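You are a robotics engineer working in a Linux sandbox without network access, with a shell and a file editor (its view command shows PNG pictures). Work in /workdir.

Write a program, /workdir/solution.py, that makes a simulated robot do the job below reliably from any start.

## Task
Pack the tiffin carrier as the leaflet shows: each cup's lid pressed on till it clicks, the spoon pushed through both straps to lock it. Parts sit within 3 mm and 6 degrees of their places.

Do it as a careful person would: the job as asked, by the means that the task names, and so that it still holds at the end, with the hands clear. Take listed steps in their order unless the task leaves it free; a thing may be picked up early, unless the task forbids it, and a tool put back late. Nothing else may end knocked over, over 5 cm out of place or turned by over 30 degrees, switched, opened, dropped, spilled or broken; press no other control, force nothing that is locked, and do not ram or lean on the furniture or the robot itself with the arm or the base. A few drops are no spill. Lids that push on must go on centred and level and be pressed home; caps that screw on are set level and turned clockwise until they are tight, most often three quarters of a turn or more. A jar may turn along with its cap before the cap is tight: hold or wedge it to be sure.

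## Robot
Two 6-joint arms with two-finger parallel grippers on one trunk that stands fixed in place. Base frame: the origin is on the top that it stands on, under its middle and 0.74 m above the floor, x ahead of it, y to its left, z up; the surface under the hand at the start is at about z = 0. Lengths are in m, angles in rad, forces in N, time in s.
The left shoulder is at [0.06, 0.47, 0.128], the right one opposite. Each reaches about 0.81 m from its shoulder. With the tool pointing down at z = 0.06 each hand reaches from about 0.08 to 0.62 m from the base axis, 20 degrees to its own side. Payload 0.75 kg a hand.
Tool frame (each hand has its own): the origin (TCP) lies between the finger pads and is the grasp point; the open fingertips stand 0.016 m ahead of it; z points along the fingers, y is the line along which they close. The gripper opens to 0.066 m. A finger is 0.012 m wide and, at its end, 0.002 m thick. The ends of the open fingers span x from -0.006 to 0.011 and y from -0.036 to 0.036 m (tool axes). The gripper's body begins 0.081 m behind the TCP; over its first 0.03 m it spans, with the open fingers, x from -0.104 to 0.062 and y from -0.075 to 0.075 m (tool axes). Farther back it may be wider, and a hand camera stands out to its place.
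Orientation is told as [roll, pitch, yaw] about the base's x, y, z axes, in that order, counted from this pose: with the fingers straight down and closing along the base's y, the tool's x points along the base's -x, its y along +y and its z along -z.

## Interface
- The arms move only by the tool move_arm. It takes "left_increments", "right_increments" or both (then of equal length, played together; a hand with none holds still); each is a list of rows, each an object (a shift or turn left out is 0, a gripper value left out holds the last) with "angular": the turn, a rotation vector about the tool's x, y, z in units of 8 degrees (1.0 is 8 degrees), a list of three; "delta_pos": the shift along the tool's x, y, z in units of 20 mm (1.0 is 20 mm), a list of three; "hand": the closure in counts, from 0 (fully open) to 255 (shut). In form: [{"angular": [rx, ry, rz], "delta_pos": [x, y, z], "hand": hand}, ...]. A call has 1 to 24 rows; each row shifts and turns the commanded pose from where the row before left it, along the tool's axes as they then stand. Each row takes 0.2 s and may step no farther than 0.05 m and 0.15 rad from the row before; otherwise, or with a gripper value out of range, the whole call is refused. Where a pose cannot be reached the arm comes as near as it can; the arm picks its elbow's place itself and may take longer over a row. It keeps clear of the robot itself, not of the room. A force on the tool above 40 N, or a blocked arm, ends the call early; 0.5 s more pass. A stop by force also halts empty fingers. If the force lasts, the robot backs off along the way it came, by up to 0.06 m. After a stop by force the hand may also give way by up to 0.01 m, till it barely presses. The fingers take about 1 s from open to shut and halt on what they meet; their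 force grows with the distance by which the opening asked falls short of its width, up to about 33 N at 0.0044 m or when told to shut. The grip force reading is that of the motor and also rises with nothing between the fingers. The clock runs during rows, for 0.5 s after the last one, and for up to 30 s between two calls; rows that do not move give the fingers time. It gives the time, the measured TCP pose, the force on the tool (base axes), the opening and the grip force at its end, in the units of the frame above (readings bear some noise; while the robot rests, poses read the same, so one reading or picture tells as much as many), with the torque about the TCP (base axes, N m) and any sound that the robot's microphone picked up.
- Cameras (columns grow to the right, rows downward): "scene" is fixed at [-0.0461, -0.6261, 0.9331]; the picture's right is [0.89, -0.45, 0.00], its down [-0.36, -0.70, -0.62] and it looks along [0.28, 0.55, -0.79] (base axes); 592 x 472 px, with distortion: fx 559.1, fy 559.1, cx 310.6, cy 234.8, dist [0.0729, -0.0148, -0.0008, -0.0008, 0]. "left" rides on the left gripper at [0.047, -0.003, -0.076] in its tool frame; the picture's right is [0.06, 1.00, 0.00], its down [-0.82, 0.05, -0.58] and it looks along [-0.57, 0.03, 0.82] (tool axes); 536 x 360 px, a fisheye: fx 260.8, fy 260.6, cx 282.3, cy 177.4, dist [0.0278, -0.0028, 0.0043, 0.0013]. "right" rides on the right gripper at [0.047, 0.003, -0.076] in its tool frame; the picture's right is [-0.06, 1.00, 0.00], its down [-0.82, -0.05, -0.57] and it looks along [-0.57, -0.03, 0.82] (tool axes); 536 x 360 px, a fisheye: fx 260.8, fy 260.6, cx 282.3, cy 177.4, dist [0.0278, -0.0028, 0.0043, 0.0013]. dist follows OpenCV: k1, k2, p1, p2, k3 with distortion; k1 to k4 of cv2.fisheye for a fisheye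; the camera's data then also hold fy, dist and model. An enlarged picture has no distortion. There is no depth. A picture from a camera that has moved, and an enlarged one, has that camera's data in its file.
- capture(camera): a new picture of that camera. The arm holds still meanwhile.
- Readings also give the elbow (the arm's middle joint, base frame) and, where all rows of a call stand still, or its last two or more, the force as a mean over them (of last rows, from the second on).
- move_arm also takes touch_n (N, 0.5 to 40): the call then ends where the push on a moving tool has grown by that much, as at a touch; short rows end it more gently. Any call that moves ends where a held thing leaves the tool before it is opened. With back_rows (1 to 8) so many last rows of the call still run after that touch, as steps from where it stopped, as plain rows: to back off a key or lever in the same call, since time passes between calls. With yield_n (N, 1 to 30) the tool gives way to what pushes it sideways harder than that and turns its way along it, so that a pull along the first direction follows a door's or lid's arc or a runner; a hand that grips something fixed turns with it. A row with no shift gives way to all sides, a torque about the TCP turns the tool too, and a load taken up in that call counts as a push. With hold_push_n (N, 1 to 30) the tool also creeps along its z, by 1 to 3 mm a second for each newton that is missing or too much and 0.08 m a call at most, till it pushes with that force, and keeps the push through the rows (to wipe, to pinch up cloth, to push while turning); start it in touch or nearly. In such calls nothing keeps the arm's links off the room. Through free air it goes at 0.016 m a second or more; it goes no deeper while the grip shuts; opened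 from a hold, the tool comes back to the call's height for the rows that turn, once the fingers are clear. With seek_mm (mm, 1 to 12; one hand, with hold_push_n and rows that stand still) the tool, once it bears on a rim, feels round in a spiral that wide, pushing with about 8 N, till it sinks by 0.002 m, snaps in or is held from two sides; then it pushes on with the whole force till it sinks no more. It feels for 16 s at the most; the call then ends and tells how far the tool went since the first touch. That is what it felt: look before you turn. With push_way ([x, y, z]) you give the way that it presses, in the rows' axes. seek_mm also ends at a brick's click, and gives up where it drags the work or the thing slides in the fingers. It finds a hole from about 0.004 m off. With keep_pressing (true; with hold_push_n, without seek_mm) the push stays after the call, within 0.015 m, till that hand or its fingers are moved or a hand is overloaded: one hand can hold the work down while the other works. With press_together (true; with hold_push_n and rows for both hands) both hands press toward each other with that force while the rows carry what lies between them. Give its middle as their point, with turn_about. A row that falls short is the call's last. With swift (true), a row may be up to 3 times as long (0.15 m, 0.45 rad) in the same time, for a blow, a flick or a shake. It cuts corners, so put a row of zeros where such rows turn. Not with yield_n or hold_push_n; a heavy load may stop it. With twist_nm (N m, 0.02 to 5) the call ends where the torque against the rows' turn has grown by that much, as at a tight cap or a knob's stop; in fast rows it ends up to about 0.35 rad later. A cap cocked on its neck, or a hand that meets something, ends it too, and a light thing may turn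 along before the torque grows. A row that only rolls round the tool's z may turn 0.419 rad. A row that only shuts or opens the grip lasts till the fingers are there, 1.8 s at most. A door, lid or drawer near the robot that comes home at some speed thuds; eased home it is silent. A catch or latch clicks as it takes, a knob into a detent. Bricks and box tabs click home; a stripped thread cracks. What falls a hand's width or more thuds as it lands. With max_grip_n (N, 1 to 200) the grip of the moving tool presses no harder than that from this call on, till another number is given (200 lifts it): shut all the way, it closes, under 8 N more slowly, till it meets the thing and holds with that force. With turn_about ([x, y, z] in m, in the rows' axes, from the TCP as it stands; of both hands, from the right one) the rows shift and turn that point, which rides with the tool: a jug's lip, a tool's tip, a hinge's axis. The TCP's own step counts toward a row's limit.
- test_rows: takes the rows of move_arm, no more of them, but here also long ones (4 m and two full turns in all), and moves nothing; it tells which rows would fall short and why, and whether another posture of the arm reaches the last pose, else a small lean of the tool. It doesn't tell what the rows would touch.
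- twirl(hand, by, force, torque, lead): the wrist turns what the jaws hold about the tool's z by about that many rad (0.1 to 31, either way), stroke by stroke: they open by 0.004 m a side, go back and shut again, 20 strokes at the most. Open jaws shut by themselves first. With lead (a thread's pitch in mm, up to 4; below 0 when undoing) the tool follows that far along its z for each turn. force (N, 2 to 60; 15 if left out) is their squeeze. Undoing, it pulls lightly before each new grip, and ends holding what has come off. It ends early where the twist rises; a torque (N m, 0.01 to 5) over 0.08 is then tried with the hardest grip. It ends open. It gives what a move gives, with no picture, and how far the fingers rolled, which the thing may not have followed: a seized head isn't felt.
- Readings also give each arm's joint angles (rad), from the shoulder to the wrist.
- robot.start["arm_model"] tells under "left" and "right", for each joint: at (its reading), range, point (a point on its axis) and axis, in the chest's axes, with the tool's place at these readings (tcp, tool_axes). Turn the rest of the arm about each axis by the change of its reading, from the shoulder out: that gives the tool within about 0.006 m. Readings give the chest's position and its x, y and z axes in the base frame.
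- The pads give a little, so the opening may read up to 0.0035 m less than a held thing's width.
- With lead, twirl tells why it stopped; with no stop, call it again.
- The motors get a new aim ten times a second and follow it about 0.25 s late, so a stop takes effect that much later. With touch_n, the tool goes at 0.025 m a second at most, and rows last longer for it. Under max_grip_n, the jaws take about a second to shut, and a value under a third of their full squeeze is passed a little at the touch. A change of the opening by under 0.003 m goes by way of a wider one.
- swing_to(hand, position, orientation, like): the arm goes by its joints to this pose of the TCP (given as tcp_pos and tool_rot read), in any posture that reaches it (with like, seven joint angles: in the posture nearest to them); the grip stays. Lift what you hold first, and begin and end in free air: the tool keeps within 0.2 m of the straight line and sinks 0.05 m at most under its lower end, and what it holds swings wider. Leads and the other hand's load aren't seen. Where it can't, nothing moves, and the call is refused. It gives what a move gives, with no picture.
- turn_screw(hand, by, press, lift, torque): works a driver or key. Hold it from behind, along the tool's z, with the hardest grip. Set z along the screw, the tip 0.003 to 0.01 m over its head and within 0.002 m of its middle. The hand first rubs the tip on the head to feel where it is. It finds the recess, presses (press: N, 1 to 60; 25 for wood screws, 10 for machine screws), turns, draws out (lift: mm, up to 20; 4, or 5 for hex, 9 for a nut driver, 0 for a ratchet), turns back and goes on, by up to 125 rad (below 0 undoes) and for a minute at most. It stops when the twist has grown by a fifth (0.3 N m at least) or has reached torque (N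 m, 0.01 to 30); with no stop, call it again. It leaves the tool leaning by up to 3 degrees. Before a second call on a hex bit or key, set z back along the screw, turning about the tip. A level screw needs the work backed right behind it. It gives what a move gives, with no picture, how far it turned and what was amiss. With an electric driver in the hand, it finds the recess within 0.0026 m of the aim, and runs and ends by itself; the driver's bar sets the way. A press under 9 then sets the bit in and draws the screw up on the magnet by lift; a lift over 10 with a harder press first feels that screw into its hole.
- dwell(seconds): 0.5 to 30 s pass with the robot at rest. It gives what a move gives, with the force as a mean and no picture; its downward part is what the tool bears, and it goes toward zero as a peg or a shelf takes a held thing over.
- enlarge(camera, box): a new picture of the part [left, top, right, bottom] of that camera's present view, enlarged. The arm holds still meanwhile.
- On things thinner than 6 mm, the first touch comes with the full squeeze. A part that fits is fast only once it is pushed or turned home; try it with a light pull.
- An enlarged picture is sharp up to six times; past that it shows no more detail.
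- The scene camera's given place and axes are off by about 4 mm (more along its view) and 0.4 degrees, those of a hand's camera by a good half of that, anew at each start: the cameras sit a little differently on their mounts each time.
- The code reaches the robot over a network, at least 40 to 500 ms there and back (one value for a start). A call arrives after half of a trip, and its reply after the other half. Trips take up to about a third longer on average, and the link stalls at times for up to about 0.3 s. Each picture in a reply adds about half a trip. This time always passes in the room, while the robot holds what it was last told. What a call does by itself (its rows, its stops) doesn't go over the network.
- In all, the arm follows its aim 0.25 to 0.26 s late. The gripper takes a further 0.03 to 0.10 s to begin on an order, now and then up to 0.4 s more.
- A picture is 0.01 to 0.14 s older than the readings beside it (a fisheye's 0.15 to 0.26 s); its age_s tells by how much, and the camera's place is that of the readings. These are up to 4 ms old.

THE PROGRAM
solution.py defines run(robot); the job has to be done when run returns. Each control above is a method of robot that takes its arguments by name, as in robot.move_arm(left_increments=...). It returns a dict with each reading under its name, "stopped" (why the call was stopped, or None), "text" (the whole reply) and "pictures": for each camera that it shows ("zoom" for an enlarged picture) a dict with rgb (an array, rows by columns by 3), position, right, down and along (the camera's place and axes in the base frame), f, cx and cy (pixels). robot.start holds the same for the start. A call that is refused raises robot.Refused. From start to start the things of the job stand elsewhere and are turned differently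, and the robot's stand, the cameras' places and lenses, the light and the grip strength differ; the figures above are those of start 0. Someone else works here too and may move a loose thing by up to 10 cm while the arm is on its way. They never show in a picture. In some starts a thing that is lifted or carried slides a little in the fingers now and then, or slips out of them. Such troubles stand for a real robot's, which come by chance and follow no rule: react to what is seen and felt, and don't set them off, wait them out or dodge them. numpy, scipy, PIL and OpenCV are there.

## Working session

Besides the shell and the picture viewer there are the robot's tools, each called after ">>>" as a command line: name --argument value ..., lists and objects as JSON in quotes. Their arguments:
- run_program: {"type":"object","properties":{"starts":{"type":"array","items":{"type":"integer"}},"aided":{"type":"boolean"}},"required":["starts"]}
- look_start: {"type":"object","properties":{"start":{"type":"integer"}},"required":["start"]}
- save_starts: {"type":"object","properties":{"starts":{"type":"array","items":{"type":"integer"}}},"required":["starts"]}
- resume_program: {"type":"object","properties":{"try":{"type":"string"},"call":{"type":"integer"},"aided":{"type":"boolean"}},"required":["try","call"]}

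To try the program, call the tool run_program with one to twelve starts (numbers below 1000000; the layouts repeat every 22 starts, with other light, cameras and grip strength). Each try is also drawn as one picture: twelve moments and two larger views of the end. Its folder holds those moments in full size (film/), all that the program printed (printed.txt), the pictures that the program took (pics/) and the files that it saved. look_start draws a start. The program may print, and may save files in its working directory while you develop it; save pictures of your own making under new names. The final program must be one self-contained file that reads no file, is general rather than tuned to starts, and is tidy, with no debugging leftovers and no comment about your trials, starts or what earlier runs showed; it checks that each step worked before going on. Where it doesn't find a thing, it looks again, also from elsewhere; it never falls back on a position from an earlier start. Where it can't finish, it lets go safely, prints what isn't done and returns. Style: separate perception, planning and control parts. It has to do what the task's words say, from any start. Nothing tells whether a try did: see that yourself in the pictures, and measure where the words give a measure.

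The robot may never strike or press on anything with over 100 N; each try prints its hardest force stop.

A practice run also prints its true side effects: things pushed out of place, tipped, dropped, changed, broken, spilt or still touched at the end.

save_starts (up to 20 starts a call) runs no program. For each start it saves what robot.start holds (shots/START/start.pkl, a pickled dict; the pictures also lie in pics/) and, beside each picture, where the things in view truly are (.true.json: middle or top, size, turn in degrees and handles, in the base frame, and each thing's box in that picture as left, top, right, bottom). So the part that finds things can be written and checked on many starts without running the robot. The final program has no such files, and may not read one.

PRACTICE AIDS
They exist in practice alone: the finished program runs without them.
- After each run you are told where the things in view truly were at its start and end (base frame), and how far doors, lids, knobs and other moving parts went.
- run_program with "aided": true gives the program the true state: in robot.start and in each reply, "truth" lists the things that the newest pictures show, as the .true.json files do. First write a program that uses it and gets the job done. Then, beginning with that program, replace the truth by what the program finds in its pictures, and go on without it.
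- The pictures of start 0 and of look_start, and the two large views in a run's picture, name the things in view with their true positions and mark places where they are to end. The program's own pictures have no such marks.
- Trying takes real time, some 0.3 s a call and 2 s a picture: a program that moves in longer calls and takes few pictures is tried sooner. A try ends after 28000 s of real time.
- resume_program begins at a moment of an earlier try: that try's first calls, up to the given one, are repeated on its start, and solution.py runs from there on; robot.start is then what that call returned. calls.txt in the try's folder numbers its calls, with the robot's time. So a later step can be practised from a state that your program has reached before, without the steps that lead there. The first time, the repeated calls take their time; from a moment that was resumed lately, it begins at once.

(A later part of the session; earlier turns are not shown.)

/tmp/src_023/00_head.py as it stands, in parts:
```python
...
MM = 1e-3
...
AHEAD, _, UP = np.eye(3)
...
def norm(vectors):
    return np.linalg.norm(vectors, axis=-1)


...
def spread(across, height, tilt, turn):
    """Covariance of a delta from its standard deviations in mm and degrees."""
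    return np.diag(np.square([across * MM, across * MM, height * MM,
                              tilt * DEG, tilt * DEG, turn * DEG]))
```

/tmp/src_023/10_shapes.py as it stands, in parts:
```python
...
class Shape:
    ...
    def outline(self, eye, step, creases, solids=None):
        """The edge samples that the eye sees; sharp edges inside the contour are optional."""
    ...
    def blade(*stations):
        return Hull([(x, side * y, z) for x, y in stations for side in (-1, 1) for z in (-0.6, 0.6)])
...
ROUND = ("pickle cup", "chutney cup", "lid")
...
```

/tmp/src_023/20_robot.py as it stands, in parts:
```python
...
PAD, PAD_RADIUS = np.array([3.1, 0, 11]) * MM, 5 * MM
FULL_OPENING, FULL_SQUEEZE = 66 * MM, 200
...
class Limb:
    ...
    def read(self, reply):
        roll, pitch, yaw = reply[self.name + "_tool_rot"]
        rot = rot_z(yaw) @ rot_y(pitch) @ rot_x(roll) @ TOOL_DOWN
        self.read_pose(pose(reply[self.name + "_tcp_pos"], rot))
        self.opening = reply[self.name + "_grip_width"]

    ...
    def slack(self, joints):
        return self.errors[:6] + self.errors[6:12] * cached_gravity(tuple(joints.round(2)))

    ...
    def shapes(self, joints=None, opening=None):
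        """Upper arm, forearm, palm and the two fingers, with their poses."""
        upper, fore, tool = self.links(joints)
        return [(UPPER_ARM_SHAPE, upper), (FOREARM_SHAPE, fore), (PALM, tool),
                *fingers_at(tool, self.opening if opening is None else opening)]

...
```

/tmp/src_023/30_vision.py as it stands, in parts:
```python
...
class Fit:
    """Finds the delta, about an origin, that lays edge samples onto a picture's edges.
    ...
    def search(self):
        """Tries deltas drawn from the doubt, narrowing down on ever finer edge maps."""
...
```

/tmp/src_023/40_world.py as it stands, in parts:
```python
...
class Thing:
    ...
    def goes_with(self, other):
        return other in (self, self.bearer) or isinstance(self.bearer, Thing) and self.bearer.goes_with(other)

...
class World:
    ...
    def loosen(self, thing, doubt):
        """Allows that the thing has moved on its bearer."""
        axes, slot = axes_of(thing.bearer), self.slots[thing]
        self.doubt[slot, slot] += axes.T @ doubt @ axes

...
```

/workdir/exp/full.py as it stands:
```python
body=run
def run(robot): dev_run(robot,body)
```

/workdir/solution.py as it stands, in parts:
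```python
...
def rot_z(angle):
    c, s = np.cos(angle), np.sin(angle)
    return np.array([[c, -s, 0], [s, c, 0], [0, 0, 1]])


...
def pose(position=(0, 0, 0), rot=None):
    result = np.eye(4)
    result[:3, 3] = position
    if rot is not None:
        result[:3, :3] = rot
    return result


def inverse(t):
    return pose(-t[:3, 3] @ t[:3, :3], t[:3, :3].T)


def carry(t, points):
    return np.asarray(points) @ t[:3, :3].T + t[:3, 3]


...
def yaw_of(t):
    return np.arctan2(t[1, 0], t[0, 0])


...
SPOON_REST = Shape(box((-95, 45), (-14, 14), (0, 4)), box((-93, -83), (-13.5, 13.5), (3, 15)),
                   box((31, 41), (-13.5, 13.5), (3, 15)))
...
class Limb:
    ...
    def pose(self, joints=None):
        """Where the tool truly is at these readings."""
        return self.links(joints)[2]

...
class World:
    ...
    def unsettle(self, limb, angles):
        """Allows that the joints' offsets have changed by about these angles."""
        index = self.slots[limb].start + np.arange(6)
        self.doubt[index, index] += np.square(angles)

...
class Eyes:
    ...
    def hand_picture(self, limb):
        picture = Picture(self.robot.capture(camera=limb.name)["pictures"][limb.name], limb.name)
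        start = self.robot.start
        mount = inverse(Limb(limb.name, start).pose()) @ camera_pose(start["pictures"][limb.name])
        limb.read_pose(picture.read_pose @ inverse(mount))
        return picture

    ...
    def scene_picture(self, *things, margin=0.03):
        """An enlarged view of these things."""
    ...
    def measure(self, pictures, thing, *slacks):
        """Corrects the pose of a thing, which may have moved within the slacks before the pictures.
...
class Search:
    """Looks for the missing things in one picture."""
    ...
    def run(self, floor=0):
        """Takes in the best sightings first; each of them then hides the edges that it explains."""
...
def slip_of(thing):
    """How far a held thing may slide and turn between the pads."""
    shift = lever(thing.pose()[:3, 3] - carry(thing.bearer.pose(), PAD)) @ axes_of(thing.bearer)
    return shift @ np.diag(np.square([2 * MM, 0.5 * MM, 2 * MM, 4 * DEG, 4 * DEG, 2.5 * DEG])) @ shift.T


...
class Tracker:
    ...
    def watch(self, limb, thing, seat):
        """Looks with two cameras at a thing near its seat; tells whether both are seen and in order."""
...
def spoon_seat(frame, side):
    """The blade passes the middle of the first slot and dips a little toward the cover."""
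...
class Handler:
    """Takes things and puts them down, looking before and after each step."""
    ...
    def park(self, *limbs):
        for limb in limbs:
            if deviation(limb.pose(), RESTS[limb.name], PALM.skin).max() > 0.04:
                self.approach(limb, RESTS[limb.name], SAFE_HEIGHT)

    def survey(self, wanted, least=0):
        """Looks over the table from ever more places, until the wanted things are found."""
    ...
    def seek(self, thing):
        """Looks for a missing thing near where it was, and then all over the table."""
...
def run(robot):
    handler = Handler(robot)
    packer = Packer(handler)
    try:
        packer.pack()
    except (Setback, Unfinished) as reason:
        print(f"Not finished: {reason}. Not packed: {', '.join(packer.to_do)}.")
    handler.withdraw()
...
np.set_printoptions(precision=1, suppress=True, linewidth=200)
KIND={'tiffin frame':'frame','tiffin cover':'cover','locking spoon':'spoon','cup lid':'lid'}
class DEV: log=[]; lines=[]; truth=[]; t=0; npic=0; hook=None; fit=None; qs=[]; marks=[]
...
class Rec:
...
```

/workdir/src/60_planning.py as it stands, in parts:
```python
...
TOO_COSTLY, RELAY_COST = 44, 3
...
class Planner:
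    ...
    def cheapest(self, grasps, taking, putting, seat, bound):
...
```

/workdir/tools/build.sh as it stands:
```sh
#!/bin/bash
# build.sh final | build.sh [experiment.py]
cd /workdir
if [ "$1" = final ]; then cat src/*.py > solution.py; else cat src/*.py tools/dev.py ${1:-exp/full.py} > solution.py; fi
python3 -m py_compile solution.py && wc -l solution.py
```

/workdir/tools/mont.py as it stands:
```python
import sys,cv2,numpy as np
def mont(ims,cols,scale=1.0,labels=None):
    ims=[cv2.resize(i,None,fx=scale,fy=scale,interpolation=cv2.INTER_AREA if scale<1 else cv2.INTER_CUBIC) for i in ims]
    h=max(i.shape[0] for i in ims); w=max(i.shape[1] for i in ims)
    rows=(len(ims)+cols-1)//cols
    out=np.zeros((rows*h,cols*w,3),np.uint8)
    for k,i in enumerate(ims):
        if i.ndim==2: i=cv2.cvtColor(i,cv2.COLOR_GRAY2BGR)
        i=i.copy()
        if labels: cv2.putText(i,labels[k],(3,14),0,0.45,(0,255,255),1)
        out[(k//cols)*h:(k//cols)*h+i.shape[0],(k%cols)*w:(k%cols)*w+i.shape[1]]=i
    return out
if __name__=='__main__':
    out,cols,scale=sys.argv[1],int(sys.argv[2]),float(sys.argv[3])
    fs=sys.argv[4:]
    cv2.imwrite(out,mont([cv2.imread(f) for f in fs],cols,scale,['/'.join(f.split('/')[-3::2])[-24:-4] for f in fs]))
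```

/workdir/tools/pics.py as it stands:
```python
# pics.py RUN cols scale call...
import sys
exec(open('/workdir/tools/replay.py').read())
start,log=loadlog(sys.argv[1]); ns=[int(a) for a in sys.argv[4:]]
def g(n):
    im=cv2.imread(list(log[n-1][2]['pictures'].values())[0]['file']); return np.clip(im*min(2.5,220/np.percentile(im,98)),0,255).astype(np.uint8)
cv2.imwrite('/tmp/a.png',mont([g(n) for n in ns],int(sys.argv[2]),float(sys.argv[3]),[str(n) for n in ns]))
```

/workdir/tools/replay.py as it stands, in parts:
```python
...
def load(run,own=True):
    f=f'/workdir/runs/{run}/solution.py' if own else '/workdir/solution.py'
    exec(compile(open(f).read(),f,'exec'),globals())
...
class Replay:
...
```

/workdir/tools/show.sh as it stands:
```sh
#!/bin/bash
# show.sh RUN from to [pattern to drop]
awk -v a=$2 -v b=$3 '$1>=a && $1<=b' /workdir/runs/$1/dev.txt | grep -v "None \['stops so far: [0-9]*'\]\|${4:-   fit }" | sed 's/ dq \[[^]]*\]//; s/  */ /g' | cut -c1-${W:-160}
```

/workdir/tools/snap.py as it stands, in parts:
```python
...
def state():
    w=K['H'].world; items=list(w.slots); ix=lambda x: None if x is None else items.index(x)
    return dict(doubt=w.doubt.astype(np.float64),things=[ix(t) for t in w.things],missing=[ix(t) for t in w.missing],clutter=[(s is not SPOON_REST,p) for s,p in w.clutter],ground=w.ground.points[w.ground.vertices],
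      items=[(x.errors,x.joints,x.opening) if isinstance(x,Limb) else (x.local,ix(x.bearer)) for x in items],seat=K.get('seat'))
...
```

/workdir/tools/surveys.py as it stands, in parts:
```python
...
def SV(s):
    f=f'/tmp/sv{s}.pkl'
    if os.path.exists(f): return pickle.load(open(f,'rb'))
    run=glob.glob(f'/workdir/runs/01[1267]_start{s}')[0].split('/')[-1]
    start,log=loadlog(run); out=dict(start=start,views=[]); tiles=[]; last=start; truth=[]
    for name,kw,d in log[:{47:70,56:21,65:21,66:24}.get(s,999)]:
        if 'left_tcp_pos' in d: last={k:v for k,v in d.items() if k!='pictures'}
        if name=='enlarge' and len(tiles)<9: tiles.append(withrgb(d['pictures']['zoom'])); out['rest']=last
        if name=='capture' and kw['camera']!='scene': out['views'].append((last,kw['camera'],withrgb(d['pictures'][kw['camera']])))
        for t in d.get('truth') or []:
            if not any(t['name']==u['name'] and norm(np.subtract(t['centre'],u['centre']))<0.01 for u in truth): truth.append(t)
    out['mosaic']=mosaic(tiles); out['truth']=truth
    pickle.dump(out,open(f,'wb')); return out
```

View /tmp/a.png

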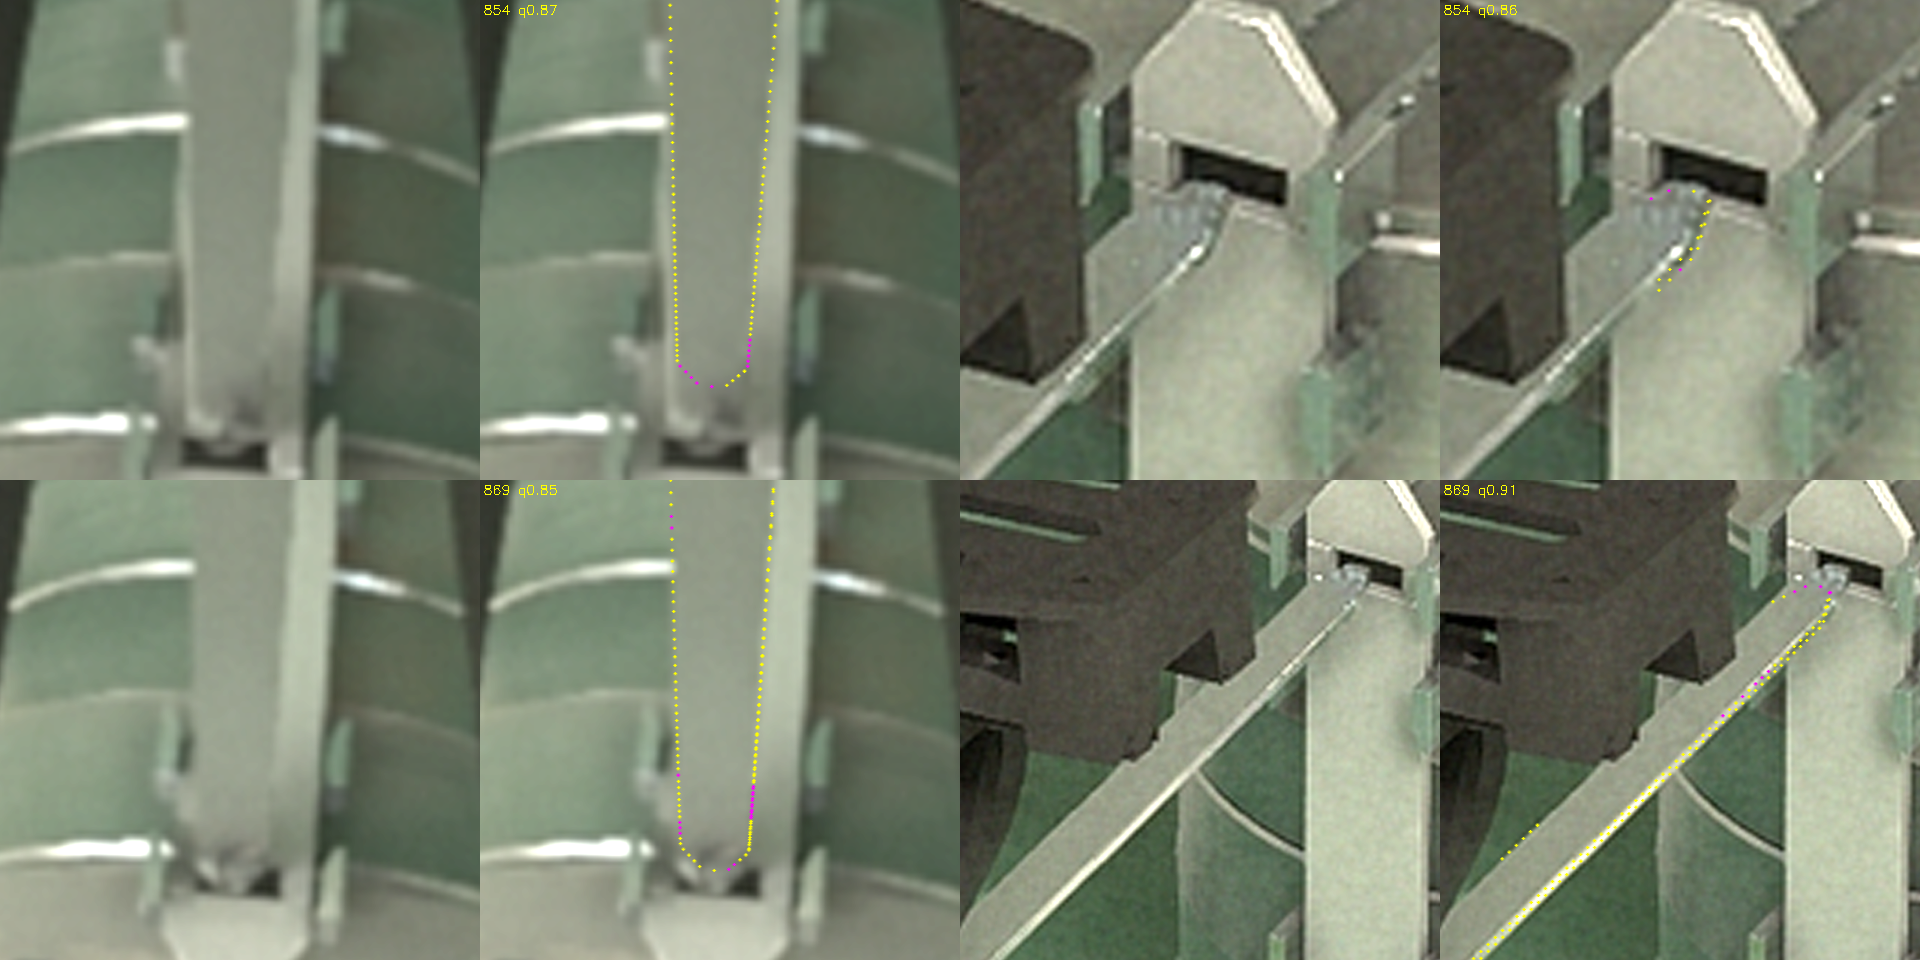

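```bash
cd /workdir; cat tools/snap.py; sed -n '/^def placed/,$p' src/30*.py; grep -n "^class\|^def" src/30*.py
```

```text
# snap.py RUN: replays a try with its own program and stores the world model at every picture -> /tmp/snap_RUN.pkl
import sys
exec(open('/workdir/tools/replay.py').read())
name=sys.argv[1]; load(name); S={}; K={}
_i=Handler.__init__
def g(s,*a): _i(s,*a); K['H']=s
Handler.__init__=g
def state():
    w=K['H'].world; items=list(w.slots); ix=lambda x: None if x is None else items.index(x)
    return dict(doubt=w.doubt.astype(np.float64),things=[ix(t) for t in w.things],missing=[ix(t) for t in w.missing],clutter=[(s is not SPOON_REST,p) for s,p in w.clutter],ground=w.ground.points[w.ground.vertices],
      items=[(x.errors,x.joints,x.opening) if isinstance(x,Limb) else (x.local,ix(x.bearer)) for x in items],seat=K.get('seat'))
_w=Tracker.watch
def w(s,limb,thing,seat):
    items=list(s.world.slots); K['seat']=(items.index(limb),items.index(thing),seat.base and items.index(seat.base),seat.way)
    r=_w(s,limb,thing,seat); K['seat']=None; return r
Tracker.watch=w
class R(Replay):
    def test_rows(s,**k): return {"text":""}
    def __getattr__(s,n):
        if n in('capture','enlarge') or s.log[s.i-1][0] in('capture','enlarge'): S[s.i]=state()
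        return Replay.__getattr__(s,n)
R.__name__='Replay'
try: run(R(name))
except Halt: pass
pickle.dump(S,open(f'/tmp/snap_{name}.pkl','wb')); print(name,len(S),max(S))
def placed(samples, place):
    samples = samples @ place[:3, :3].T
    samples[:, 0] += place[:3, 3]
    return samples


def unscreened(samples, picture, camera, screens):
    """The samples that the picture shows past the screens: shapes with their poses and margins."""
    samples = samples[picture.lens.shows(picture.lens.project(carry(inverse(camera), samples[:, 0])))]
    for screen, where, margin in screens:
        if len(samples):
            back = inverse(where)
            samples = samples[~screen.hides(carry(back, camera[:3, 3]), carry(back, samples[:, 0]), margin)]
    return samples


def visible_outline(shape, place, picture, camera, screens):
    """The edge samples of a placed shape that the picture shows, and their share of its outline."""
    eye = carry(inverse(place), camera[:3, 3])
    pixel = max(norm(eye - shape.centre), 0.05) / picture.lens.focal[0]
    samples = shape.outline(eye, np.clip(4 * pixel, 2 * MM, 5 * MM), pixel < 0.65 * MM)
    shown = unscreened(placed(samples, place), picture, camera, screens)
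    return shown, len(shown) / max(1, len(samples))


class Fit:
    """Finds the delta, about an origin, that lays edge samples onto a picture's edges.

    `quality` is the share of samples that met an edge. `rows @ delta = values` is what
    the picture says, scaled to unit noise; only so many samples count as independent.
    """

    INDEPENDENT = 20

    def __init__(self, picture, camera, samples, origin, doubt):
        self.picture, self.view = picture, inverse(camera)
        self.samples, self.origin = samples, origin
        self.doubt = doubt + spread(0.05, 0.05, 0.02, 0.02)
        self.pixel = np.median(norm(samples[:, 0] - camera[:3, 3])) / picture.lens.focal[0]
        self.tolerance = np.hypot(0.6, 0.25 * MM / self.pixel)
        self.delta = np.zeros(6)
        self.search()
        self.refine()

    def projection(self, delta):
        """Pixels, outward normals and the pixels' derivatives by the delta."""
        def project(points):
            return self.picture.lens.project(carry(self.view, points))
        rot = rot_of(delta[3:])
        arms = (self.samples[:, 0] - self.origin) @ rot.T
        points = self.origin + delta[:3] + arms
        pixels = project(points)
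        by_shift = np.stack([project(points + e * 1e-6) - pixels for e in np.eye(3)], axis=2) / 1e-6
        tangents = np.einsum("nij,nj->ni", by_shift, self.samples[:, 1] @ rot.T)
        outward = np.einsum("nij,nj->ni", by_shift, self.samples[:, 2:].sum(axis=1) @ rot.T)
        normals = unit(tangents[:, ::-1] * [1, -1])
        normals *= np.where((normals * outward).sum(axis=1) < 0, -1, 1)[:, None]
        return pixels, normals, np.concatenate([by_shift, np.cross(arms[:, None], by_shift)], axis=2)

    def search(self):
        """Tries deltas drawn from the doubt, narrowing down on ever finer edge maps."""
        random = np.random.default_rng(0)
        root = np.linalg.cholesky(self.doubt)
        some = random.permutation(len(self.samples))[:220]
        pixels, normals, slopes = (a[some] for a in self.projection(self.delta))
        across = np.einsum("ni,nij->nj", normals, slopes) @ root
        powers, axes = np.linalg.eigh(across.T @ across / len(across))
        reach = np.sqrt(np.maximum(powers, 1e-9))
        if reach[-1] < 0.7 * self.tolerance:
            return
        root = root @ axes
        low = np.maximum(pixels.min(axis=0) - 6 * reach[-1] - 12, -12)
        high = np.minimum(pixels.max(axis=0) + 6 * reach[-1] + 12, self.picture.lens.size + 12)
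        finest = 1.5 * self.tolerance
        cell, best = max(finest, reach[-1] / 4), np.zeros(6)
        trials = np.r_[[best], 1.4 * random.normal(size=(1500, 6))]
        for _ in range(8):
            edges = EdgeMap(self.picture.spots, self.picture.normals, self.picture.weights, low, high, cell)
            for width in (1.0, 0.5):
                moved = pixels + ((trials - best) @ (slopes @ root).reshape(-1, 6).T).reshape(len(trials), -1, 2)
                scores = edges.support(moved, normals).mean(axis=1) - 0.004 * (trials ** 2).sum(axis=1)
                elite = trials[np.argsort(-scores)[:24]]
                steps = random.normal(size=(480, 6)) * np.minimum(0.6, width * cell / reach)
                trials = np.r_[elite, np.repeat(elite, 20, axis=0) + steps]
            best = trials[0]
            self.delta = root @ best
            if cell <= finest:
                break
            cell = max(finest, cell / 1.7)
            pixels, normals, slopes = (a[some] for a in self.projection(self.delta))

    def offsets(self, pixels, normals, window):
        """The distance along each normal to the nearest edge of like direction, or inf."""
        picture = self.picture
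        gaps, found = picture.tree.query(pixels, k=8, distance_upper_bound=window + 0.7)
        found = np.minimum(found, len(picture.spots) - 1)
        alike = abs(np.einsum("nkj,nj->nk", picture.normals[found], normals)) > 0.92
        costs = np.where(alike, gaps + 2 * self.tolerance * (1 - picture.weights[found]), np.inf)
        chosen = found[np.arange(len(found)), costs.argmin(axis=1)]
        along = ((picture.spots[chosen] - pixels) * normals).sum(axis=1)
        return np.where(np.isfinite(costs.min(axis=1)), along, np.inf), picture.weights[chosen]

    def refine(self):
        """Robust least squares, with the outline's apparent swelling as a seventh unknown."""
        prior = np.zeros((7, 7))
        prior[:6, :6] = np.linalg.inv(self.doubt)
        prior[6, 6] = (0.5 * self.tolerance) ** -2
        state = np.r_[self.delta, 0]
        for window in np.array([4, 3, 3, 2.5, 2.5]) * self.tolerance:
            pixels, normals, slopes = self.projection(state[:6])
            offsets, strengths = self.offsets(pixels + normals * state[6], normals, window)
            met = np.isfinite(offsets)
            design = np.c_[np.einsum("ni,nij->nj", normals, slopes), np.ones(len(met))][met]
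            weights = strengths[met] / (self.tolerance ** 2 + offsets[met] ** 2) / (1 + met.sum() / self.INDEPENDENT)
            information = design.T @ (design * weights[:, None])
            pull = design.T @ (weights * offsets[met]) + information @ state
            state = np.linalg.solve(information + prior, pull)
        self.delta = state[:6]
        self.hits = (abs(offsets) < 1.6 * self.tolerance) * np.minimum(1, 1.5 * strengths)
        self.quality = self.hits.mean()
        coupling = information[:6, 6] / (information[6, 6] + prior[6, 6])
        powers, axes = np.linalg.eigh(information[:6, :6] - np.outer(coupling, information[6, :6]))
        roots = np.sqrt(np.maximum(powers, 1e-3))
        self.rows = axes.T * roots[:, None]
        self.values = axes.T @ (pull[:6] - coupling * pull[6]) / roots


5:def camera_pose(data):
10:class Lens:
50:def sample(image, pixels):
58:class Picture:
82:def mosaic(tiles):
101:class EdgeMap:
143:def placed(samples, place):
149:def unscreened(samples, picture, camera, screens):
159:def visible_outline(shape, place, picture, camera, screens):
168:class Fit:
```

```bash
cd /workdir; ls /tmp/snap_* 2>/dev/null | head -20; export OMP_NUM_THREADS=1 OPENBLAS_NUM_THREADS=1; (echo 024_start{121,116,115,124,111,129,110,117,126,127,128,118} 023_start{102,94,96} 021_start{73,71,84,67,68,80,82} | tr ' ' '\n' | nohup xargs -P2 -n1 python3 tools/snap.py > /tmp/snap.log 2>&1 &) ; grep -l "snap_" exp/*.py | head; sed -n 1,30p $(grep -l "snap_" exp/*.py | tail -1)
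```

```text
/tmp/snap_013_start0.pkl
/tmp/snap_013_start12.pkl
/tmp/snap_013_start17.pkl
/tmp/snap_013_start3.pkl
/tmp/snap_014_start17.pkl
```

```bash
cd /workdir; cat > /tmp/e.py <<'E'
import sys; sys.path.insert(0,'tools'); from sub import sub
sub('40','''        """Fits a thing with all that it bears, trying ever wider slacks while the fit is poor."""
        outlines = [self.outline(picture, part) for part in self.world.things if part.goes_with(thing)]
        samples = np.concatenate([outline for outline, _ in outlines])
        if len(samples) < 16 or max(share for _, share in outlines) < 0.15:
            return None
''','''        """Fits a thing with all that it bears, trying ever wider slacks while the fit is poor.

        A short arc fits any rim, so a glimpse of a round thing gets no slack.
        """
        outlines = [self.outline(picture, part) for part in self.world.things if part.goes_with(thing)]
        samples, share = np.concatenate([outline for outline, _ in outlines]), max(share for _, share in outlines)
        if len(samples) < 16 or share < 0.15:
            return None
        if thing.kind in ROUND and share < 0.3:
            slacks = ()
''')
sub('50','''"frame": (55, 5)}''','''"frame": (55, 5), "rack": (22, 39.5)}''')
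sub('50','''        if kind == "pickle cup":
''','''        if kind == "rack":
            return red > 0.1
        if kind == "pickle cup":
''')
sub('50','''        fit = Fit(self.picture, self.camera, samples, place[:3, 3], spread(3, 0.1, 0.5, 2))
''','''        doubt, least, weight = ((spread(3, 6, 2, 2), 0.33, 0.4) if kind == "rack"
                                else (spread(3, 0.1, 0.5, 2), 0.55, 0.2))
        fit = Fit(self.picture, self.camera, samples, place[:3, 3], doubt)
''')
sub('50','''        score = quality - (0.43 if kind == "rack" else 0.55) - 0.2 * (1 - share)
''','''        score = quality - least - weight * (1 - share)
''')
sub('60','''        best = self.cheapest(grasps, taking, putting, seat, TOO_COSTLY)
''','''        slim = [grasp for grasp in grasps if grasp.release < FULL_OPENING]
        best = self.cheapest(slim, taking, putting, seat, TOO_COSTLY)
''')
sub('60','''            second = self.cheapest(grasps, resting''','''            second = self.cheapest(slim, resting''')
sub('60','''        """The best way to bring a thing to a seat, or else to a spot from which that is easier."""
''','''        """The best way to bring a thing to a seat, or else to a spot from which that is easier.

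        Fingers that are wide open find room only on the table.
        """
''')
sub('60','''                tight=UP)''','''                tight=-1.8 * UP)''')
E
python3 /tmp/e.py
```

```text
(no output)
```

```bash
cd /workdir; W=170 tools/show.sh 024_start116 294 345 'fit \|see ' | head -40; python3 tools/pics.py 024_start116 2 1.4 313 314; tail -5 runs/024_start116/printed.txt | cut -c1-300
```

```text
294 370 mv l [ 325 -122 43] miss [-0.2 1.1 1.3] F [-8.5, 19.4, -4.1]
295 371 grip 0.0 -> 3.3 31.7
296 373 !! move_arm stopped in row 8 (left hand): the held thing left the tool; the commanded pose is now the measured one ['stopped in row 8 (left hand): the held thing 
296 373 ** SETBACK the arm stopped in row 8 (left hand): the held thing left the tool; the commanded pose is now the measured one
297 374 grip 0.0 -> 0.0 25.0
297 374 ** SETBACK it has slipped out of the fingers
298 374 == plan pickle cup at [ 308. -138.] by left cost 4.7/1.6 w 3 lean -24 cpu 1
300 379 mv l [305 -98 110] miss [-0.2 0.6 -1. ] F [-3.5, 7.7, -3.8]
301 381 grip 66.0 -> 65.9 0.0
303 383 mv l [ 325 -118 68] miss [-0.4 0.6 -0.8] F [-6.9, 17.7, -5.9]
305 386 mv l [ 325 -119 43] miss [ 0.1 -0.3 -1.2] F [4.8, -8.7, 0.0]
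306 387 mv l [ 325 -119 41] miss [ 0.2 -0.2 -0.2] F [1.5, -4.0, -0.8]
307 388 grip 0.0 -> 3.3 31.7
308 390 mv l [ 324 -118 79] miss [-1.2 1. -2.3] F [-3.1, 6.8, -4.2]
311 394 !! move_arm stopped in row 9 (left hand): the held thing left the tool; the commanded pose is now the measured one ['stopped in row 9 (left hand): the held thing 
311 394 ** SETBACK the arm stopped in row 9 (left hand): the held thing left the tool; the commanded pose is now the measured one
312 395 grip 0.0 -> 0.0 24.8
312 395 ** SETBACK it has slipped out of the fingers
317 404 mv l [300 470 310] miss [ 0.1 -0. 0.4] F [-2.3, -0.5, -5.5]
328 409 mv l [300 469 311] miss [-0. -0.7 0.7] F [1.3, -0.1, 1.1]
329 410 grip 66.0 -> 65.5 0.1
333 419 mv r [ 360 -331 310] miss [ 0.4 -0.9 -0. ] F [4.9, 1.0, 4.3]
334 420 grip 66.0 -> 65.9 0.1
337 425 mv r [ 280 -421 310] miss [-0.1 -0.8 -0. ] F [2.2, -1.0, 1.2]
341 433 mv l [240 271 311] miss [0.3 1. 1.1] F [-1.1, 2.6, -4.5]
pickle cup: the arm stopped in row 8 (left hand): the held thing left the tool; the commanded pose is now the measured one
pickle cup: it has slipped out of the fingers
pickle cup: the arm stopped in row 9 (left hand): the held thing left the tool; the commanded pose is now the measured one
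pickle cup: it has slipped out of the fingers
Not finished: the pickle cup is nowhere to be seen. Not packed: pickle cup, lid, lid, lid, empty tier, chutney cup, chutney cup, chutney cup, lid, lid, lid, cover, spoon.
```

View /tmp/a.png

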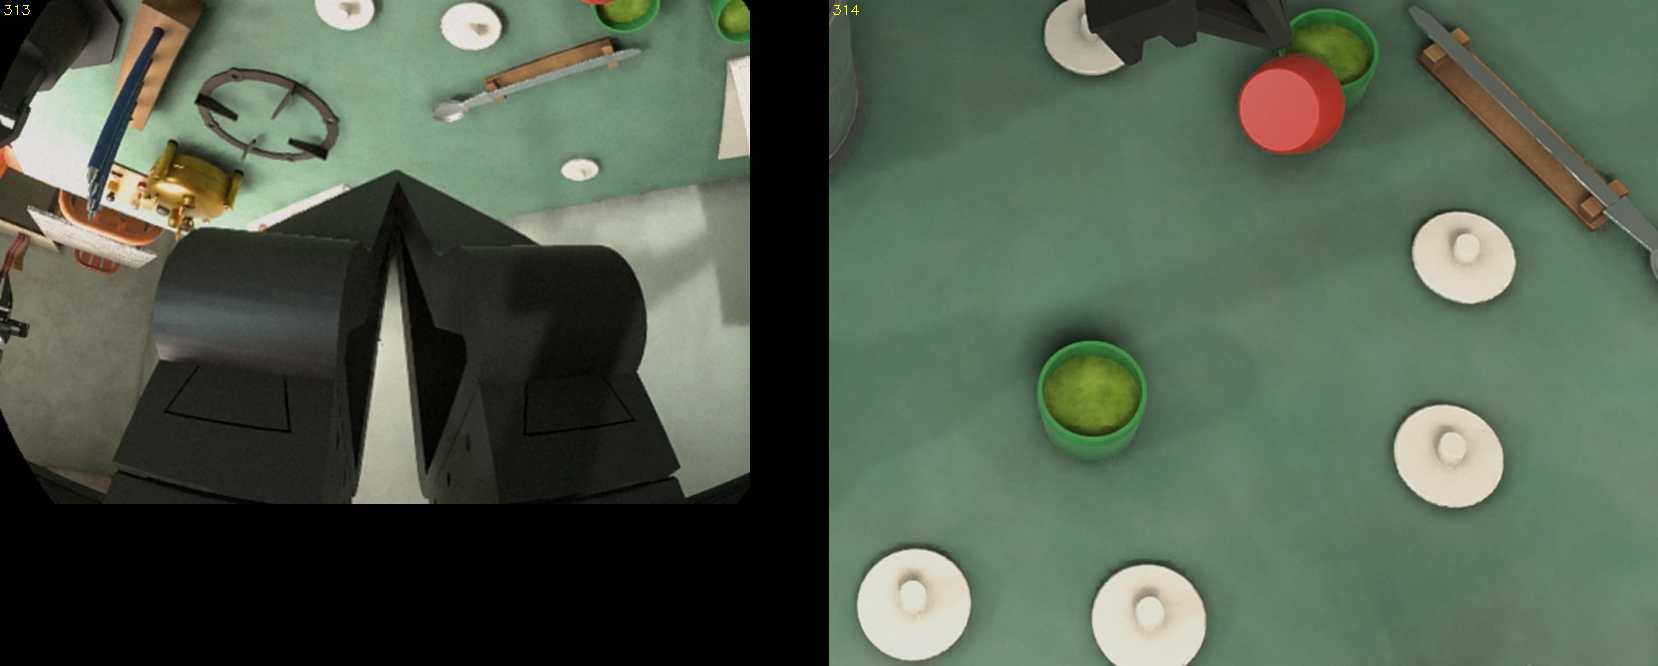

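```bash
cd /workdir; cat > exp/r15.py <<'E'
import pickle,sys,re,glob,numpy as np
for f in sorted(glob.glob('runs/0%s*/dev.txt'%sys.argv[1])):
    L=open(f).read().split('\n'); ns=[(int(l.split()[0])) for l in L if '!! move_arm' in l and 'left the tool' in l]
    if not ns: continue
    start,log=pickle.load(open(f.replace('dev.txt','log.pkl'),'rb'))
    for n in ns:
        plan=[l for l in L if '== plan' in l and int(l.split()[0])<=n][-1]; kind=re.search('plan (.*) at',plan)[1]; hand='left' if 'by left' in plan else 'right'
        p=np.array(log[n-1][2][hand+'_tcp_pos']); name={'lid':'cup lid','spoon':'locking spoon','cover':'tiffin cover'}.get(kind,kind)
        ts=[t for e in log[n:n+8] for t in e[2].get('truth',[]) if t['name']==name]
        t=min(ts,key=lambda t:np.linalg.norm(t['centre'][:2]-p[:2])) if ts else None
        print(f[5:-8],n,kind,'tcp',p.round(3),'->',t and (t['centre'],t['tilt'],t['foot_top_z']))
E
python3 exp/r15.py ''; cat /tmp/snap.log
```

```text
013_start17 37 rice tier tcp [0.326 0.07  0.298] -> ([0.412, 0.08, 0.068], 44, [-0.022, 0.158])
013_start3 355 spoon tcp [0.306 0.029 0.138] -> ([0.391, 0.18, 0.003], 180, [0.0, 0.006])
021_start73 36 rice tier tcp [0.102 0.242 0.102] -> ([0.103, 0.303, 0.031], 0, [0.0, 0.062])
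021_start73 519 empty tier tcp [0.477 0.556 0.252] -> ([0.447, 0.564, 0.031], 0, [0.0, 0.062])
023_start94 242 pickle cup tcp [ 0.296 -0.044  0.102] -> ([0.339, -0.032, 0.016], 0, [0.0, 0.032])
023_start94 438 empty tier tcp [0.466 0.473 0.096] -> ([0.475, 0.528, 0.031], 0, [0.0, 0.062])
023_start96 73 rice tier tcp [0.333 0.228 0.254] -> ([0.382, 0.269, 0.036], 0, [0.005, 0.067])
023_start99 453 spoon tcp [ 0.52  -0.057  0.054] -> ([0.521, 0.016, 0.002], 1, [-0.004, 0.007])
023_start99 488 spoon tcp [ 0.519 -0.054  0.042] -> ([0.521, 0.016, 0.002], 1, [-0.004, 0.007])
024_start116 296 pickle cup tcp [ 0.329 -0.117  0.081] -> ([0.308, -0.138, 0.016], 0, [0.0, 0.032])
024_start116 311 pickle cup tcp [ 0.322 -0.098  0.257] -> ([0.412, -0.047, 0.03], 134, [-0.004, 0.065])
024_start117 565 chutney cup tcp [ 0.113 -0.046  0.099] -> ([0.143, -0.075, 0.016], 0, [0.0, 0.032])
024_start117 581 chutney cup tcp [ 0.17  -0.056  0.27 ] -> ([0.302, -0.048, 0.016], 0, [0.0, 0.032])
024_start118 543 chutney cup tcp [0.334 0.263 0.184] -> ([0.352, 0.251, 0.139], 0, [0.123, 0.155])
024_start121 294 spoon tcp [0.076 0.161 0.201] -> ([0.184, 0.162, 0.002], 1, [-0.004, 0.007])
024_start127 773 chutney cup tcp [ 0.207 -0.002  0.078] -> ([0.226, 0.007, 0.016], 0, [0.0, 0.032])
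```

```bash
cd /workdir; cat > /tmp/e.py <<'E'
import sys; sys.path.insert(0,'tools'); from sub import sub
sub('80','''    def seek(self, thing):
        """Looks for a missing thing near where it was, and then all over the table."""
        eyes, world = self.eyes, self.world
        if thing in world.things:
            Search(eyes, eyes.hand_picture(self.limb)).run()
        if thing in world.things and thing in world.missing:
            Search(eyes, eyes.scene_picture(thing, margin=0.14)).run()
        if thing in world.missing:
            self.survey([thing])
''','''    def seek(self, thing, floor=0):
        """Looks for a missing thing near where it was, on a floor in the carrier and all over the table."""
        eyes, world = self.eyes, self.world
        if thing in world.things:
            Search(eyes, eyes.hand_picture(self.limb)).run()
        if thing in world.things and thing in world.missing:
            Search(eyes, eyes.scene_picture(thing, margin=0.14)).run()
        if floor and thing in world.missing:
            self.park(self.limb)
            Search(eyes, eyes.scene_picture(self.tracker.frame)).run(floor)
        if thing in world.missing:
            self.survey([thing])
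''')
sub('80','''                    self.seek(thing)
                elif thing.bearer''','''                    self.seek(thing, seat.base and seat.pose()[2, 3])
                elif thing.bearer''')
E
python3 /tmp/e.py; tools/build.sh
cat > tools/state.py <<'E'
# restore(run, call) -> Handler of the present build with the world as it was before that (0-based) call
exec(open('/workdir/tools/replay.py').read())
def restore(name,i,cache={}):
    if name not in cache: cache[name]=pickle.load(open(f'/tmp/snap_{name}.pkl','rb'))
    st=cache[name][i]; R=Replay(name); R.i=i; rec=Rec(R); H=Handler(rec); w=H.world; items=list(w.slots)
    DEV.log=[None]*i
    w.doubt=st['doubt'].copy(); w.things=[items[k] for k in st['things']]; w.missing=[items[k] for k in st['missing']]
    w.clutter=[(SPOON_REST,p) for _,p in st['clutter']]; w.ground=ConvexHull(st['ground'])
    for x,v in zip(items,st['items']):
        if isinstance(x,Limb): x.errors,x.joints,x.opening=v
        else: x.local,x.bearer=v[0],(None if v[1] is None else items[v[1]])
    return H,R,st,items,cache[name]
E
cat > exp/r16.py <<'E'
# spoon tip height error over the first looks near the slot, with the present build (+ patches in env X)
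exec(open('/workdir/tools/state.py').read())
import os,re
src=open('/workdir/solution.py').read()
for k in os.environ.get('X','').split():
    for a,b in eval(open('/tmp/patches.py').read())[k]: assert a in src,a; src=src.replace(a,b)
exec(compile(src,'s','exec')); allerr=[]
for name in sys.argv[1:]:
    L=open(f'/workdir/runs/{name}/dev.txt').read().split('\n')
    n0=[int(l.split()[0]) for l in L if '== plan spoon' in l and 'RELAY' not in l][0]
    n1=[int(l.split()[0]) for l in L if 'grip 0.0' in l and int(l.split()[0])>n0][0]
    S=pickle.load(open(f'/tmp/snap_{name}.pkl','rb')); i=min(k for k in S if k>=n1)
    H,R,st,items,S=restore(name,i); w=H.world; sp=[t for t in w.things if t.kind=='spoon'][0]; limb=sp.bearer; fr=H.tracker.frame
    H.eyes.measure([H.eyes.hand_picture(limb)],sp,slip_of(sp),9*slip_of(sp)); errs=[]
    while R.i<len(R.log) and len(errs)<6:
        n,k,d=R.log[R.i]
        if n=='capture' and S[R.i]['seat']:
            seat=spoon_seat(fr,0); seat.way=S[R.i]['seat'][3]
            try: H.tracker.watch(limb,sp,seat)
            except Setback: pass
            T={t['name']:t for t in DEV.truth}; tip=carry(inverse(fr.pose())@sp.pose(),[-.119,0,0])*1e3
            x=(inverse(seat.pose())@sp.pose())[0,3]*1e3
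            if x<150: break
            if x<175 and 'locking spoon' in T:
                t=T['locking spoon']; c=carry(sp.pose(),[0,0,-.0023])[2]-fr.pose()[2,3]; f=T['tiffin frame']
                a=np.radians(t['yaw']); tt=np.array(t['centre'][:2])-.1195*np.array([np.cos(a),np.sin(a)])-f['centre'][:2]
                b=np.radians(f['yaw']); b+=np.pi*round((yaw_of(fr.pose())-b)/np.pi); loc=rot_z(-b)[:2,:2]@tt*1e3
                errs.append([tip[0]-loc[0],tip[1]-loc[1],(c-(t['centre'][2]+sum(t['foot_top_z']))/3)*1e3])
        else:
            R.i+=1; DEV.log.append(None)
            if 'left_tcp_pos' in d:
                for l in w.limbs.values(): b=l.joints; l.read(d); w.unsettle(l,0.002*np.sqrt(abs(l.joints-b)))
    errs=np.array(errs); allerr.append(errs.mean(0))
    if os.environ.get('V'): print(name,'mid z',errs[:,2],'tip y',errs[:,1])
allerr=np.array(allerr); print(os.environ.get('X'),'mean',allerr.mean(0).round(2).tolist(),'sd',allerr.std(0).round(2).tolist(),'z',allerr[:,2])
E
sleep 420; cat /tmp/snap.log; python3 - <<'E'
import pickle
s,l=pickle.load(open('/workdir/runs/024_start121/log.pkl','rb'))
print([t for t in l[853][2]['truth'] if 'spoon' in t['name']])
E
```

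```text
2356 solution.py
pickle cup: the arm stopped in row 8 (left hand): the held thing left the tool; the commanded pose is now the measured one
pickle cup: it has slipped out of the fingers
pickle cup: the arm stopped in row 9 (left hand): the held thing left the tool; the commanded pose is now the measured one
pickle cup: it has slipped out of the fingers
Not finished: the pickle cup is nowhere to be seen. Not packed: pickle cup, lid, lid, lid, empty tier, chutney cup, chutney cup, chutney cup, lid, lid, lid, cover, spoon.
024_start116 319 425
empty tier: its lugs are elsewhere than they seemed
empty tier: its lugs are elsewhere than they seemed
lid: the arm stopped in row 8 (right hand): the arm was blocked (upper arm on something outside); the commanded pose is now the measured one
spoon: the frame has been moved
024_start115 854 1242
spoon: it does not go in
spoon: the frame has been moved
spoon: it does not go in
spoon: it does not go in
spoon: it does not go in
spoon: it does not go in
spoon: it does not go in
spoon: it does not go in
spoon: it does not go in
spoon: it does not go in
spoon: it has turned in the fingers
Not finished: the spoon could not be brought to its place. Not packed: spoon.
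024_start121 1261 1727
empty tier: its lugs are elsewhere than they seemed
024_start124 651 905
empty tier: its lugs are elsewhere than they seemed
pickle cup: it does not go in
pickle cup: it does not go in
pickle cup: it does not go in
024_start111 809 1147
rice tier: its lugs are elsewhere than they seemed
024_start129 713 1050
[{'name': 'locking spoon', 'centre': [0.248, 0.213, 0.184], 'size': [0.239, 0.031, 0.006], 'yaw': -160.0, 'tilt': 2, 'foot_top_z': [0.18, 0.188]}]
```

```bash
cd /workdir; cat > /tmp/e.py <<'E'
import sys; sys.path.insert(0,'tools'); from sub import sub
sub('/workdir/exp/r16.py','''                errs.append([tip[0]-loc[0],tip[1]-loc[1],(c-(t['centre'][2]+sum(t['foot_top_z']))/3)*1e3])
''','''                mid=(t['centre'][2]+sum(t['foot_top_z']))/3*1e3+2.5; h=max(0,np.ptp(t['foot_top_z'])*1e3-6.2-31*np.radians(max(0,t['tilt']-.4)))/2
                neck=carry(inverse(fr.pose())@limb.pose(),PAD)[2]*1e3-neck0; sign=np.sign(mid-neck-.3)
                errs.append([tip[1]-loc[1],c*1e3+2.3-mid,tip[2]-mid-sign*h])
                if os.environ.get('V'): print('   ',R.i,'est tip %.1f mid %.1f neck %.1f roll %.1f| true mid %.1f +-%.1f tilt %d'%(tip[2],c*1e3+2.3,neck,np.degrees(sp.pose()[2,1]),mid,h,t['tilt']))
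''')
sub('/workdir/exp/r16.py','''9*slip_of(sp)); errs=[]''','''9*slip_of(sp)); errs=[]; neck0=carry(inverse(sp.local),PAD)[2]*1e3''')
sub('/workdir/exp/r16.py','''print(name,'mid z',errs[:,2],'tip y',errs[:,1])''','''print(name,'tip z',errs[:,2],'tip y',errs[:,0])''')
E
python3 /tmp/e.py; export OMP_NUM_THREADS=1 OPENBLAS_NUM_THREADS=1; V=1 python3 exp/r16.py 024_start{121,115,124,111,129,110}
```

```text
    854 est tip 181.5 mid 184.4 neck 187.1 roll 0.1| true mid 186.5 +-0.5 tilt 2
    859 est tip 184.8 mid 186.0 neck 187.6 roll -0.1| true mid 187.5 +-1.5 tilt 2
    862 est tip 187.2 mid 188.0 neck 189.4 roll -0.1| true mid 189.2 +-1.0 tilt 2
    866 est tip 185.1 mid 186.9 neck 189.0 roll -1.9| true mid 188.5 +-0.5 tilt 2
    869 est tip 184.1 mid 184.8 neck 186.2 roll 0.1| true mid 186.5 +-1.9 tilt 4
    872 est tip 183.3 mid 184.5 neck 185.8 roll 0.4| true mid 185.5 +-1.9 tilt 4
024_start121 tip z [-4.5 -1.2 -1.  -2.9 -4.3 -0.2] tip y [ 1.7 -0.1  0.2  1.2  0.1  2.3]
    1119 est tip 184.9 mid 186.2 neck 187.9 roll -0.7| true mid 185.5 +-0.9 tilt 0
    1123 est tip 183.8 mid 185.3 neck 186.9 roll -0.6| true mid 184.8 +-0.2 tilt 1
024_start115 tip z [ 0.3 -0.8] tip y [ 0.2 -0.2]
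    863 est tip 184.8 mid 185.8 neck 187.3 roll -0.0| true mid 185.8 +-1.2 tilt 1
    867 est tip 184.2 mid 186.0 neck 187.6 roll -0.1| true mid 186.5 +-1.7 tilt 1
024_start124 tip z [ 0.2 -0.5] tip y [ 1.4 -0.8]
    1112 est tip 185.0 mid 186.2 neck 187.5 roll 0.2| true mid 185.5 +-0.7 tilt 1
    1115 est tip 185.4 mid 186.2 neck 187.5 roll 0.0| true mid 185.5 +-0.7 tilt 1
024_start111 tip z [0.2 0.6] tip y [0.5 1.2]
    1010 est tip 183.3 mid 184.4 neck 186.0 roll 1.0| true mid 181.8 +-1.0 tilt 2
    1014 est tip 183.9 mid 185.2 neck 186.8 roll 0.7| true mid 183.5 +-0.2 tilt 3
    1017 est tip 187.0 mid 187.8 neck 189.0 roll 0.3| true mid 185.8 +-0.4 tilt 4
    1023 est tip 185.8 mid 186.8 neck 187.3 roll 0.8| true mid 184.5 +-0.0 tilt 4
024_start129 tip z [2.4 0.6 1.6 1.3] tip y [-1.3 -1.3 -0.5 -1.1]
    1048 est tip 183.0 mid 184.3 neck 185.3 roll 0.7| true mid 183.2 +-0.2 tilt 5
    1052 est tip 184.0 mid 185.5 neck 186.6 roll 0.1| true mid 184.8 +-0.2 tilt 5
024_start110 tip z [-0.  -0.6] tip y [0.5 0.6]
None mean [0.26, 0.42, -0.2] sd [0.66, 1.11, 1.14] z [-2.4 -0.2 -0.1  0.4  1.5 -0.3]
```

```bash
cd /workdir; cat > /tmp/patches.py <<'E'
{'thick':[("for z in (-0.6, 0.6)])","for z in (-1.4, 0.6)])")],
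 'tip':[("blade((-119, 1.8), (-110, 5), (41, 5))","blade(*[(-108 - 11 * np.cos(a), 0.8 + 4.2 * np.sin(a)) for a in np.linspace(0, np.pi / 2, 12)], (41, 5))")],
 'noscene':[("seen = eyes.measure(pictures, thing, slack, 9 * slack)","seen = eyes.measure(pictures[:1], thing, slack, 9 * slack)")],
 'nohand':[("seen = eyes.measure(pictures, thing, slack, 9 * slack)","seen = eyes.measure(pictures[1:], thing, slack, 9 * slack)")],
 'stiff':[("self.world.loosen(thing, slack / 200)","self.world.loosen(thing, slack / 2000)")],
 'margin':[("screens += [(*link, 3 * MM) for link in limb.shapes()]","screens += [(*link, -3 * MM) for link in limb.shapes()]")],
}
E
sleep 400; grep -c _start /tmp/snap.log; pgrep -f snap.py | wc -l
```

```text
13
3
```

```bash
cd /workdir; while pgrep -f snap.py >/dev/null; do sleep 5; done; grep _start /tmp/snap.log | tr '\n' ';'
```

```text
024_start116 319 425;024_start115 854 1242;024_start121 1261 1727;024_start124 651 905;024_start111 809 1147;024_start129 713 1050;024_start110 722 1079;024_start117 704 1039;024_start126 620 871;024_start128 811 1161;024_start127 807 1182;024_start118 457 656;023_start102 686 958;023_start94 694 987;023_start96 607 875;021_start73 831 1192;021_start71 754 1118;021_start84 810 1163;021_start67 711 1076;021_start80 618 878;021_start68 757 1077;021_start82 571 844;
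```

```bash
cd /workdir; export OMP_NUM_THREADS=1 OPENBLAS_NUM_THREADS=1; R=$(echo 024_start{121,115,124,111,129,110,117,126,127,128} 023_start{102,94,96} 021_start{73,71,84,67,68,80,82}); echo $R > /tmp/R; time (printf '%s\n' "" thick tip noscene nohand stiff margin "thick tip" | xargs -P2 -I{} -d'\n' env X={} python3 exp/r16.py $R 2>&1 | tail -20)
```

```text
Still running in the background as job /tmp/bash_jobs.1000/78abfe770419 (pid 15015).
```

```bash
cat /tmp/bash_jobs.1000/78abfe770419/std*
```

```text
real	10m39.606s
user	1m38.446s
sys	4m5.407s
xargs: env: terminated by signal 9
xargs: env: terminated by signal 9
```

```bash
cd /workdir; export OMP_NUM_THREADS=1 OPENBLAS_NUM_THREADS=1; free -g | head -2; df -h /tmp | tail -1; python3 - <<'E'
import pickle
for name in open('/tmp/R').read().split():
    L=open(f'/workdir/runs/{name}/dev.txt').read().split('\n')
    n0=[int(l.split()[0]) for l in L if '== plan spoon' in l and 'RELAY' not in l][0]
    n1=[int(l.split()[0]) for l in L if 'grip 0.0' in l and int(l.split()[0])>n0][0]
    S=pickle.load(open(f'/tmp/snap_{name}.pkl','rb')); i=min(k for k in S if k>=n1)
    pickle.dump({k:(v if k==i else {'seat':v['seat']}) for k,v in S.items() if k>=i},open(f'/tmp/snap_{name}.pkl','wb'))
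E
rm /tmp/snap_01*; time (printf '%s\n' "" thick tip noscene nohand stiff margin "thick tip" | timeout 500 xargs -P2 -I{} -d'\n' env X={} python3 exp/r16.py $(cat /tmp/R) 2>&1 | tail -20)
```

```text
               total        used        free      shared  buff/cache   available
Mem:               3           0           3           0           0           3
/dev/vda        252G   13G   69G  16% /
 mean [0.04, 0.17, -0.35] sd [0.9, 0.91, 1.1] z [-2.4 -0.2 -0.1  0.4  1.5 -0.3  0.3  0.3 -0.2  1.1 -2.2 -0.7 -0.3 -2.7 -1.3  0.9 -1.1  0.4 -0.8  0.3]
thick mean [0.07, 0.36, 0.34] sd [0.87, 0.9, 0.89] z [-0.4  0.2  0.   0.2  1.7 -1.5  1.8  0.8  1.1  1.4  0.4 -1.1  0.   1.4 -0.6  1.3 -0.5  0.1 -0.2  0.8]
noscene mean [-0.17, -0.21, -1.87] sd [1.02, 1.59, 3.11] z [ -1.7   0.   -0.1   0.4   1.2  -2.4  -2.7  -0.6  -0.6   0.1  -4.3  -1.1  -1.   -8.3 -11.7  -1.   -0.8  -0.   -3.8   1. ]
tip mean [-0.1, 0.38, -0.18] sd [0.95, 0.94, 1.14] z [-1.5 -0.2 -0.6  0.1  1.5 -0.2  1.2  0.1  1.   1.8 -0.3 -0.8 -0.4 -3.5 -1.4  0.5 -0.8  0.4 -0.6 -0.2]
nohand mean [0.36, 0.03, -0.71] sd [1.77, 1.24, 2.27] z [-2.9  0.1  0.2  0.3  1.7 -7.2  2.   0.5 -0.3  0.5 -3.6 -0.8 -0.3 -4.6  0.9  1.6 -0.6  0.6 -2.4  0.1]
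stiff mean [0.06, 0.23, -0.16] sd [0.9, 0.99, 1.04] z [-1.2 -0.2  0.1 -0.1  1.6 -1.8  1.1  1.1 -0.5  0.3 -2.6 -0.8 -0.3 -0.4 -0.9 -0.1  1.6  0.6 -0.9  0.2]
margin mean [0.08, 0.06, -0.36] sd [1.01, 0.92, 1.0] z [-1.  -0.  -0.3  0.2  1.6 -0.6 -0.8  0.3 -0.2  1.2 -1.8 -0.7 -0.2 -2.8 -1.6  0.6 -1.   0.5 -0.6  0.3]
thick tip mean [0.15, 0.53, 0.18] sd [1.2, 1.26, 2.3] z [-0.8  1.8 -1.9  0.9  1.6 -8.2  1.5  0.4  3.9 -0.2  1.7  1.9 -0.2 -0.4 -0.9  1.3 -0.   0.7 -0.6  0.9]
real	5m12.135s
user	9m59.450s
sys	0m7.819s
```

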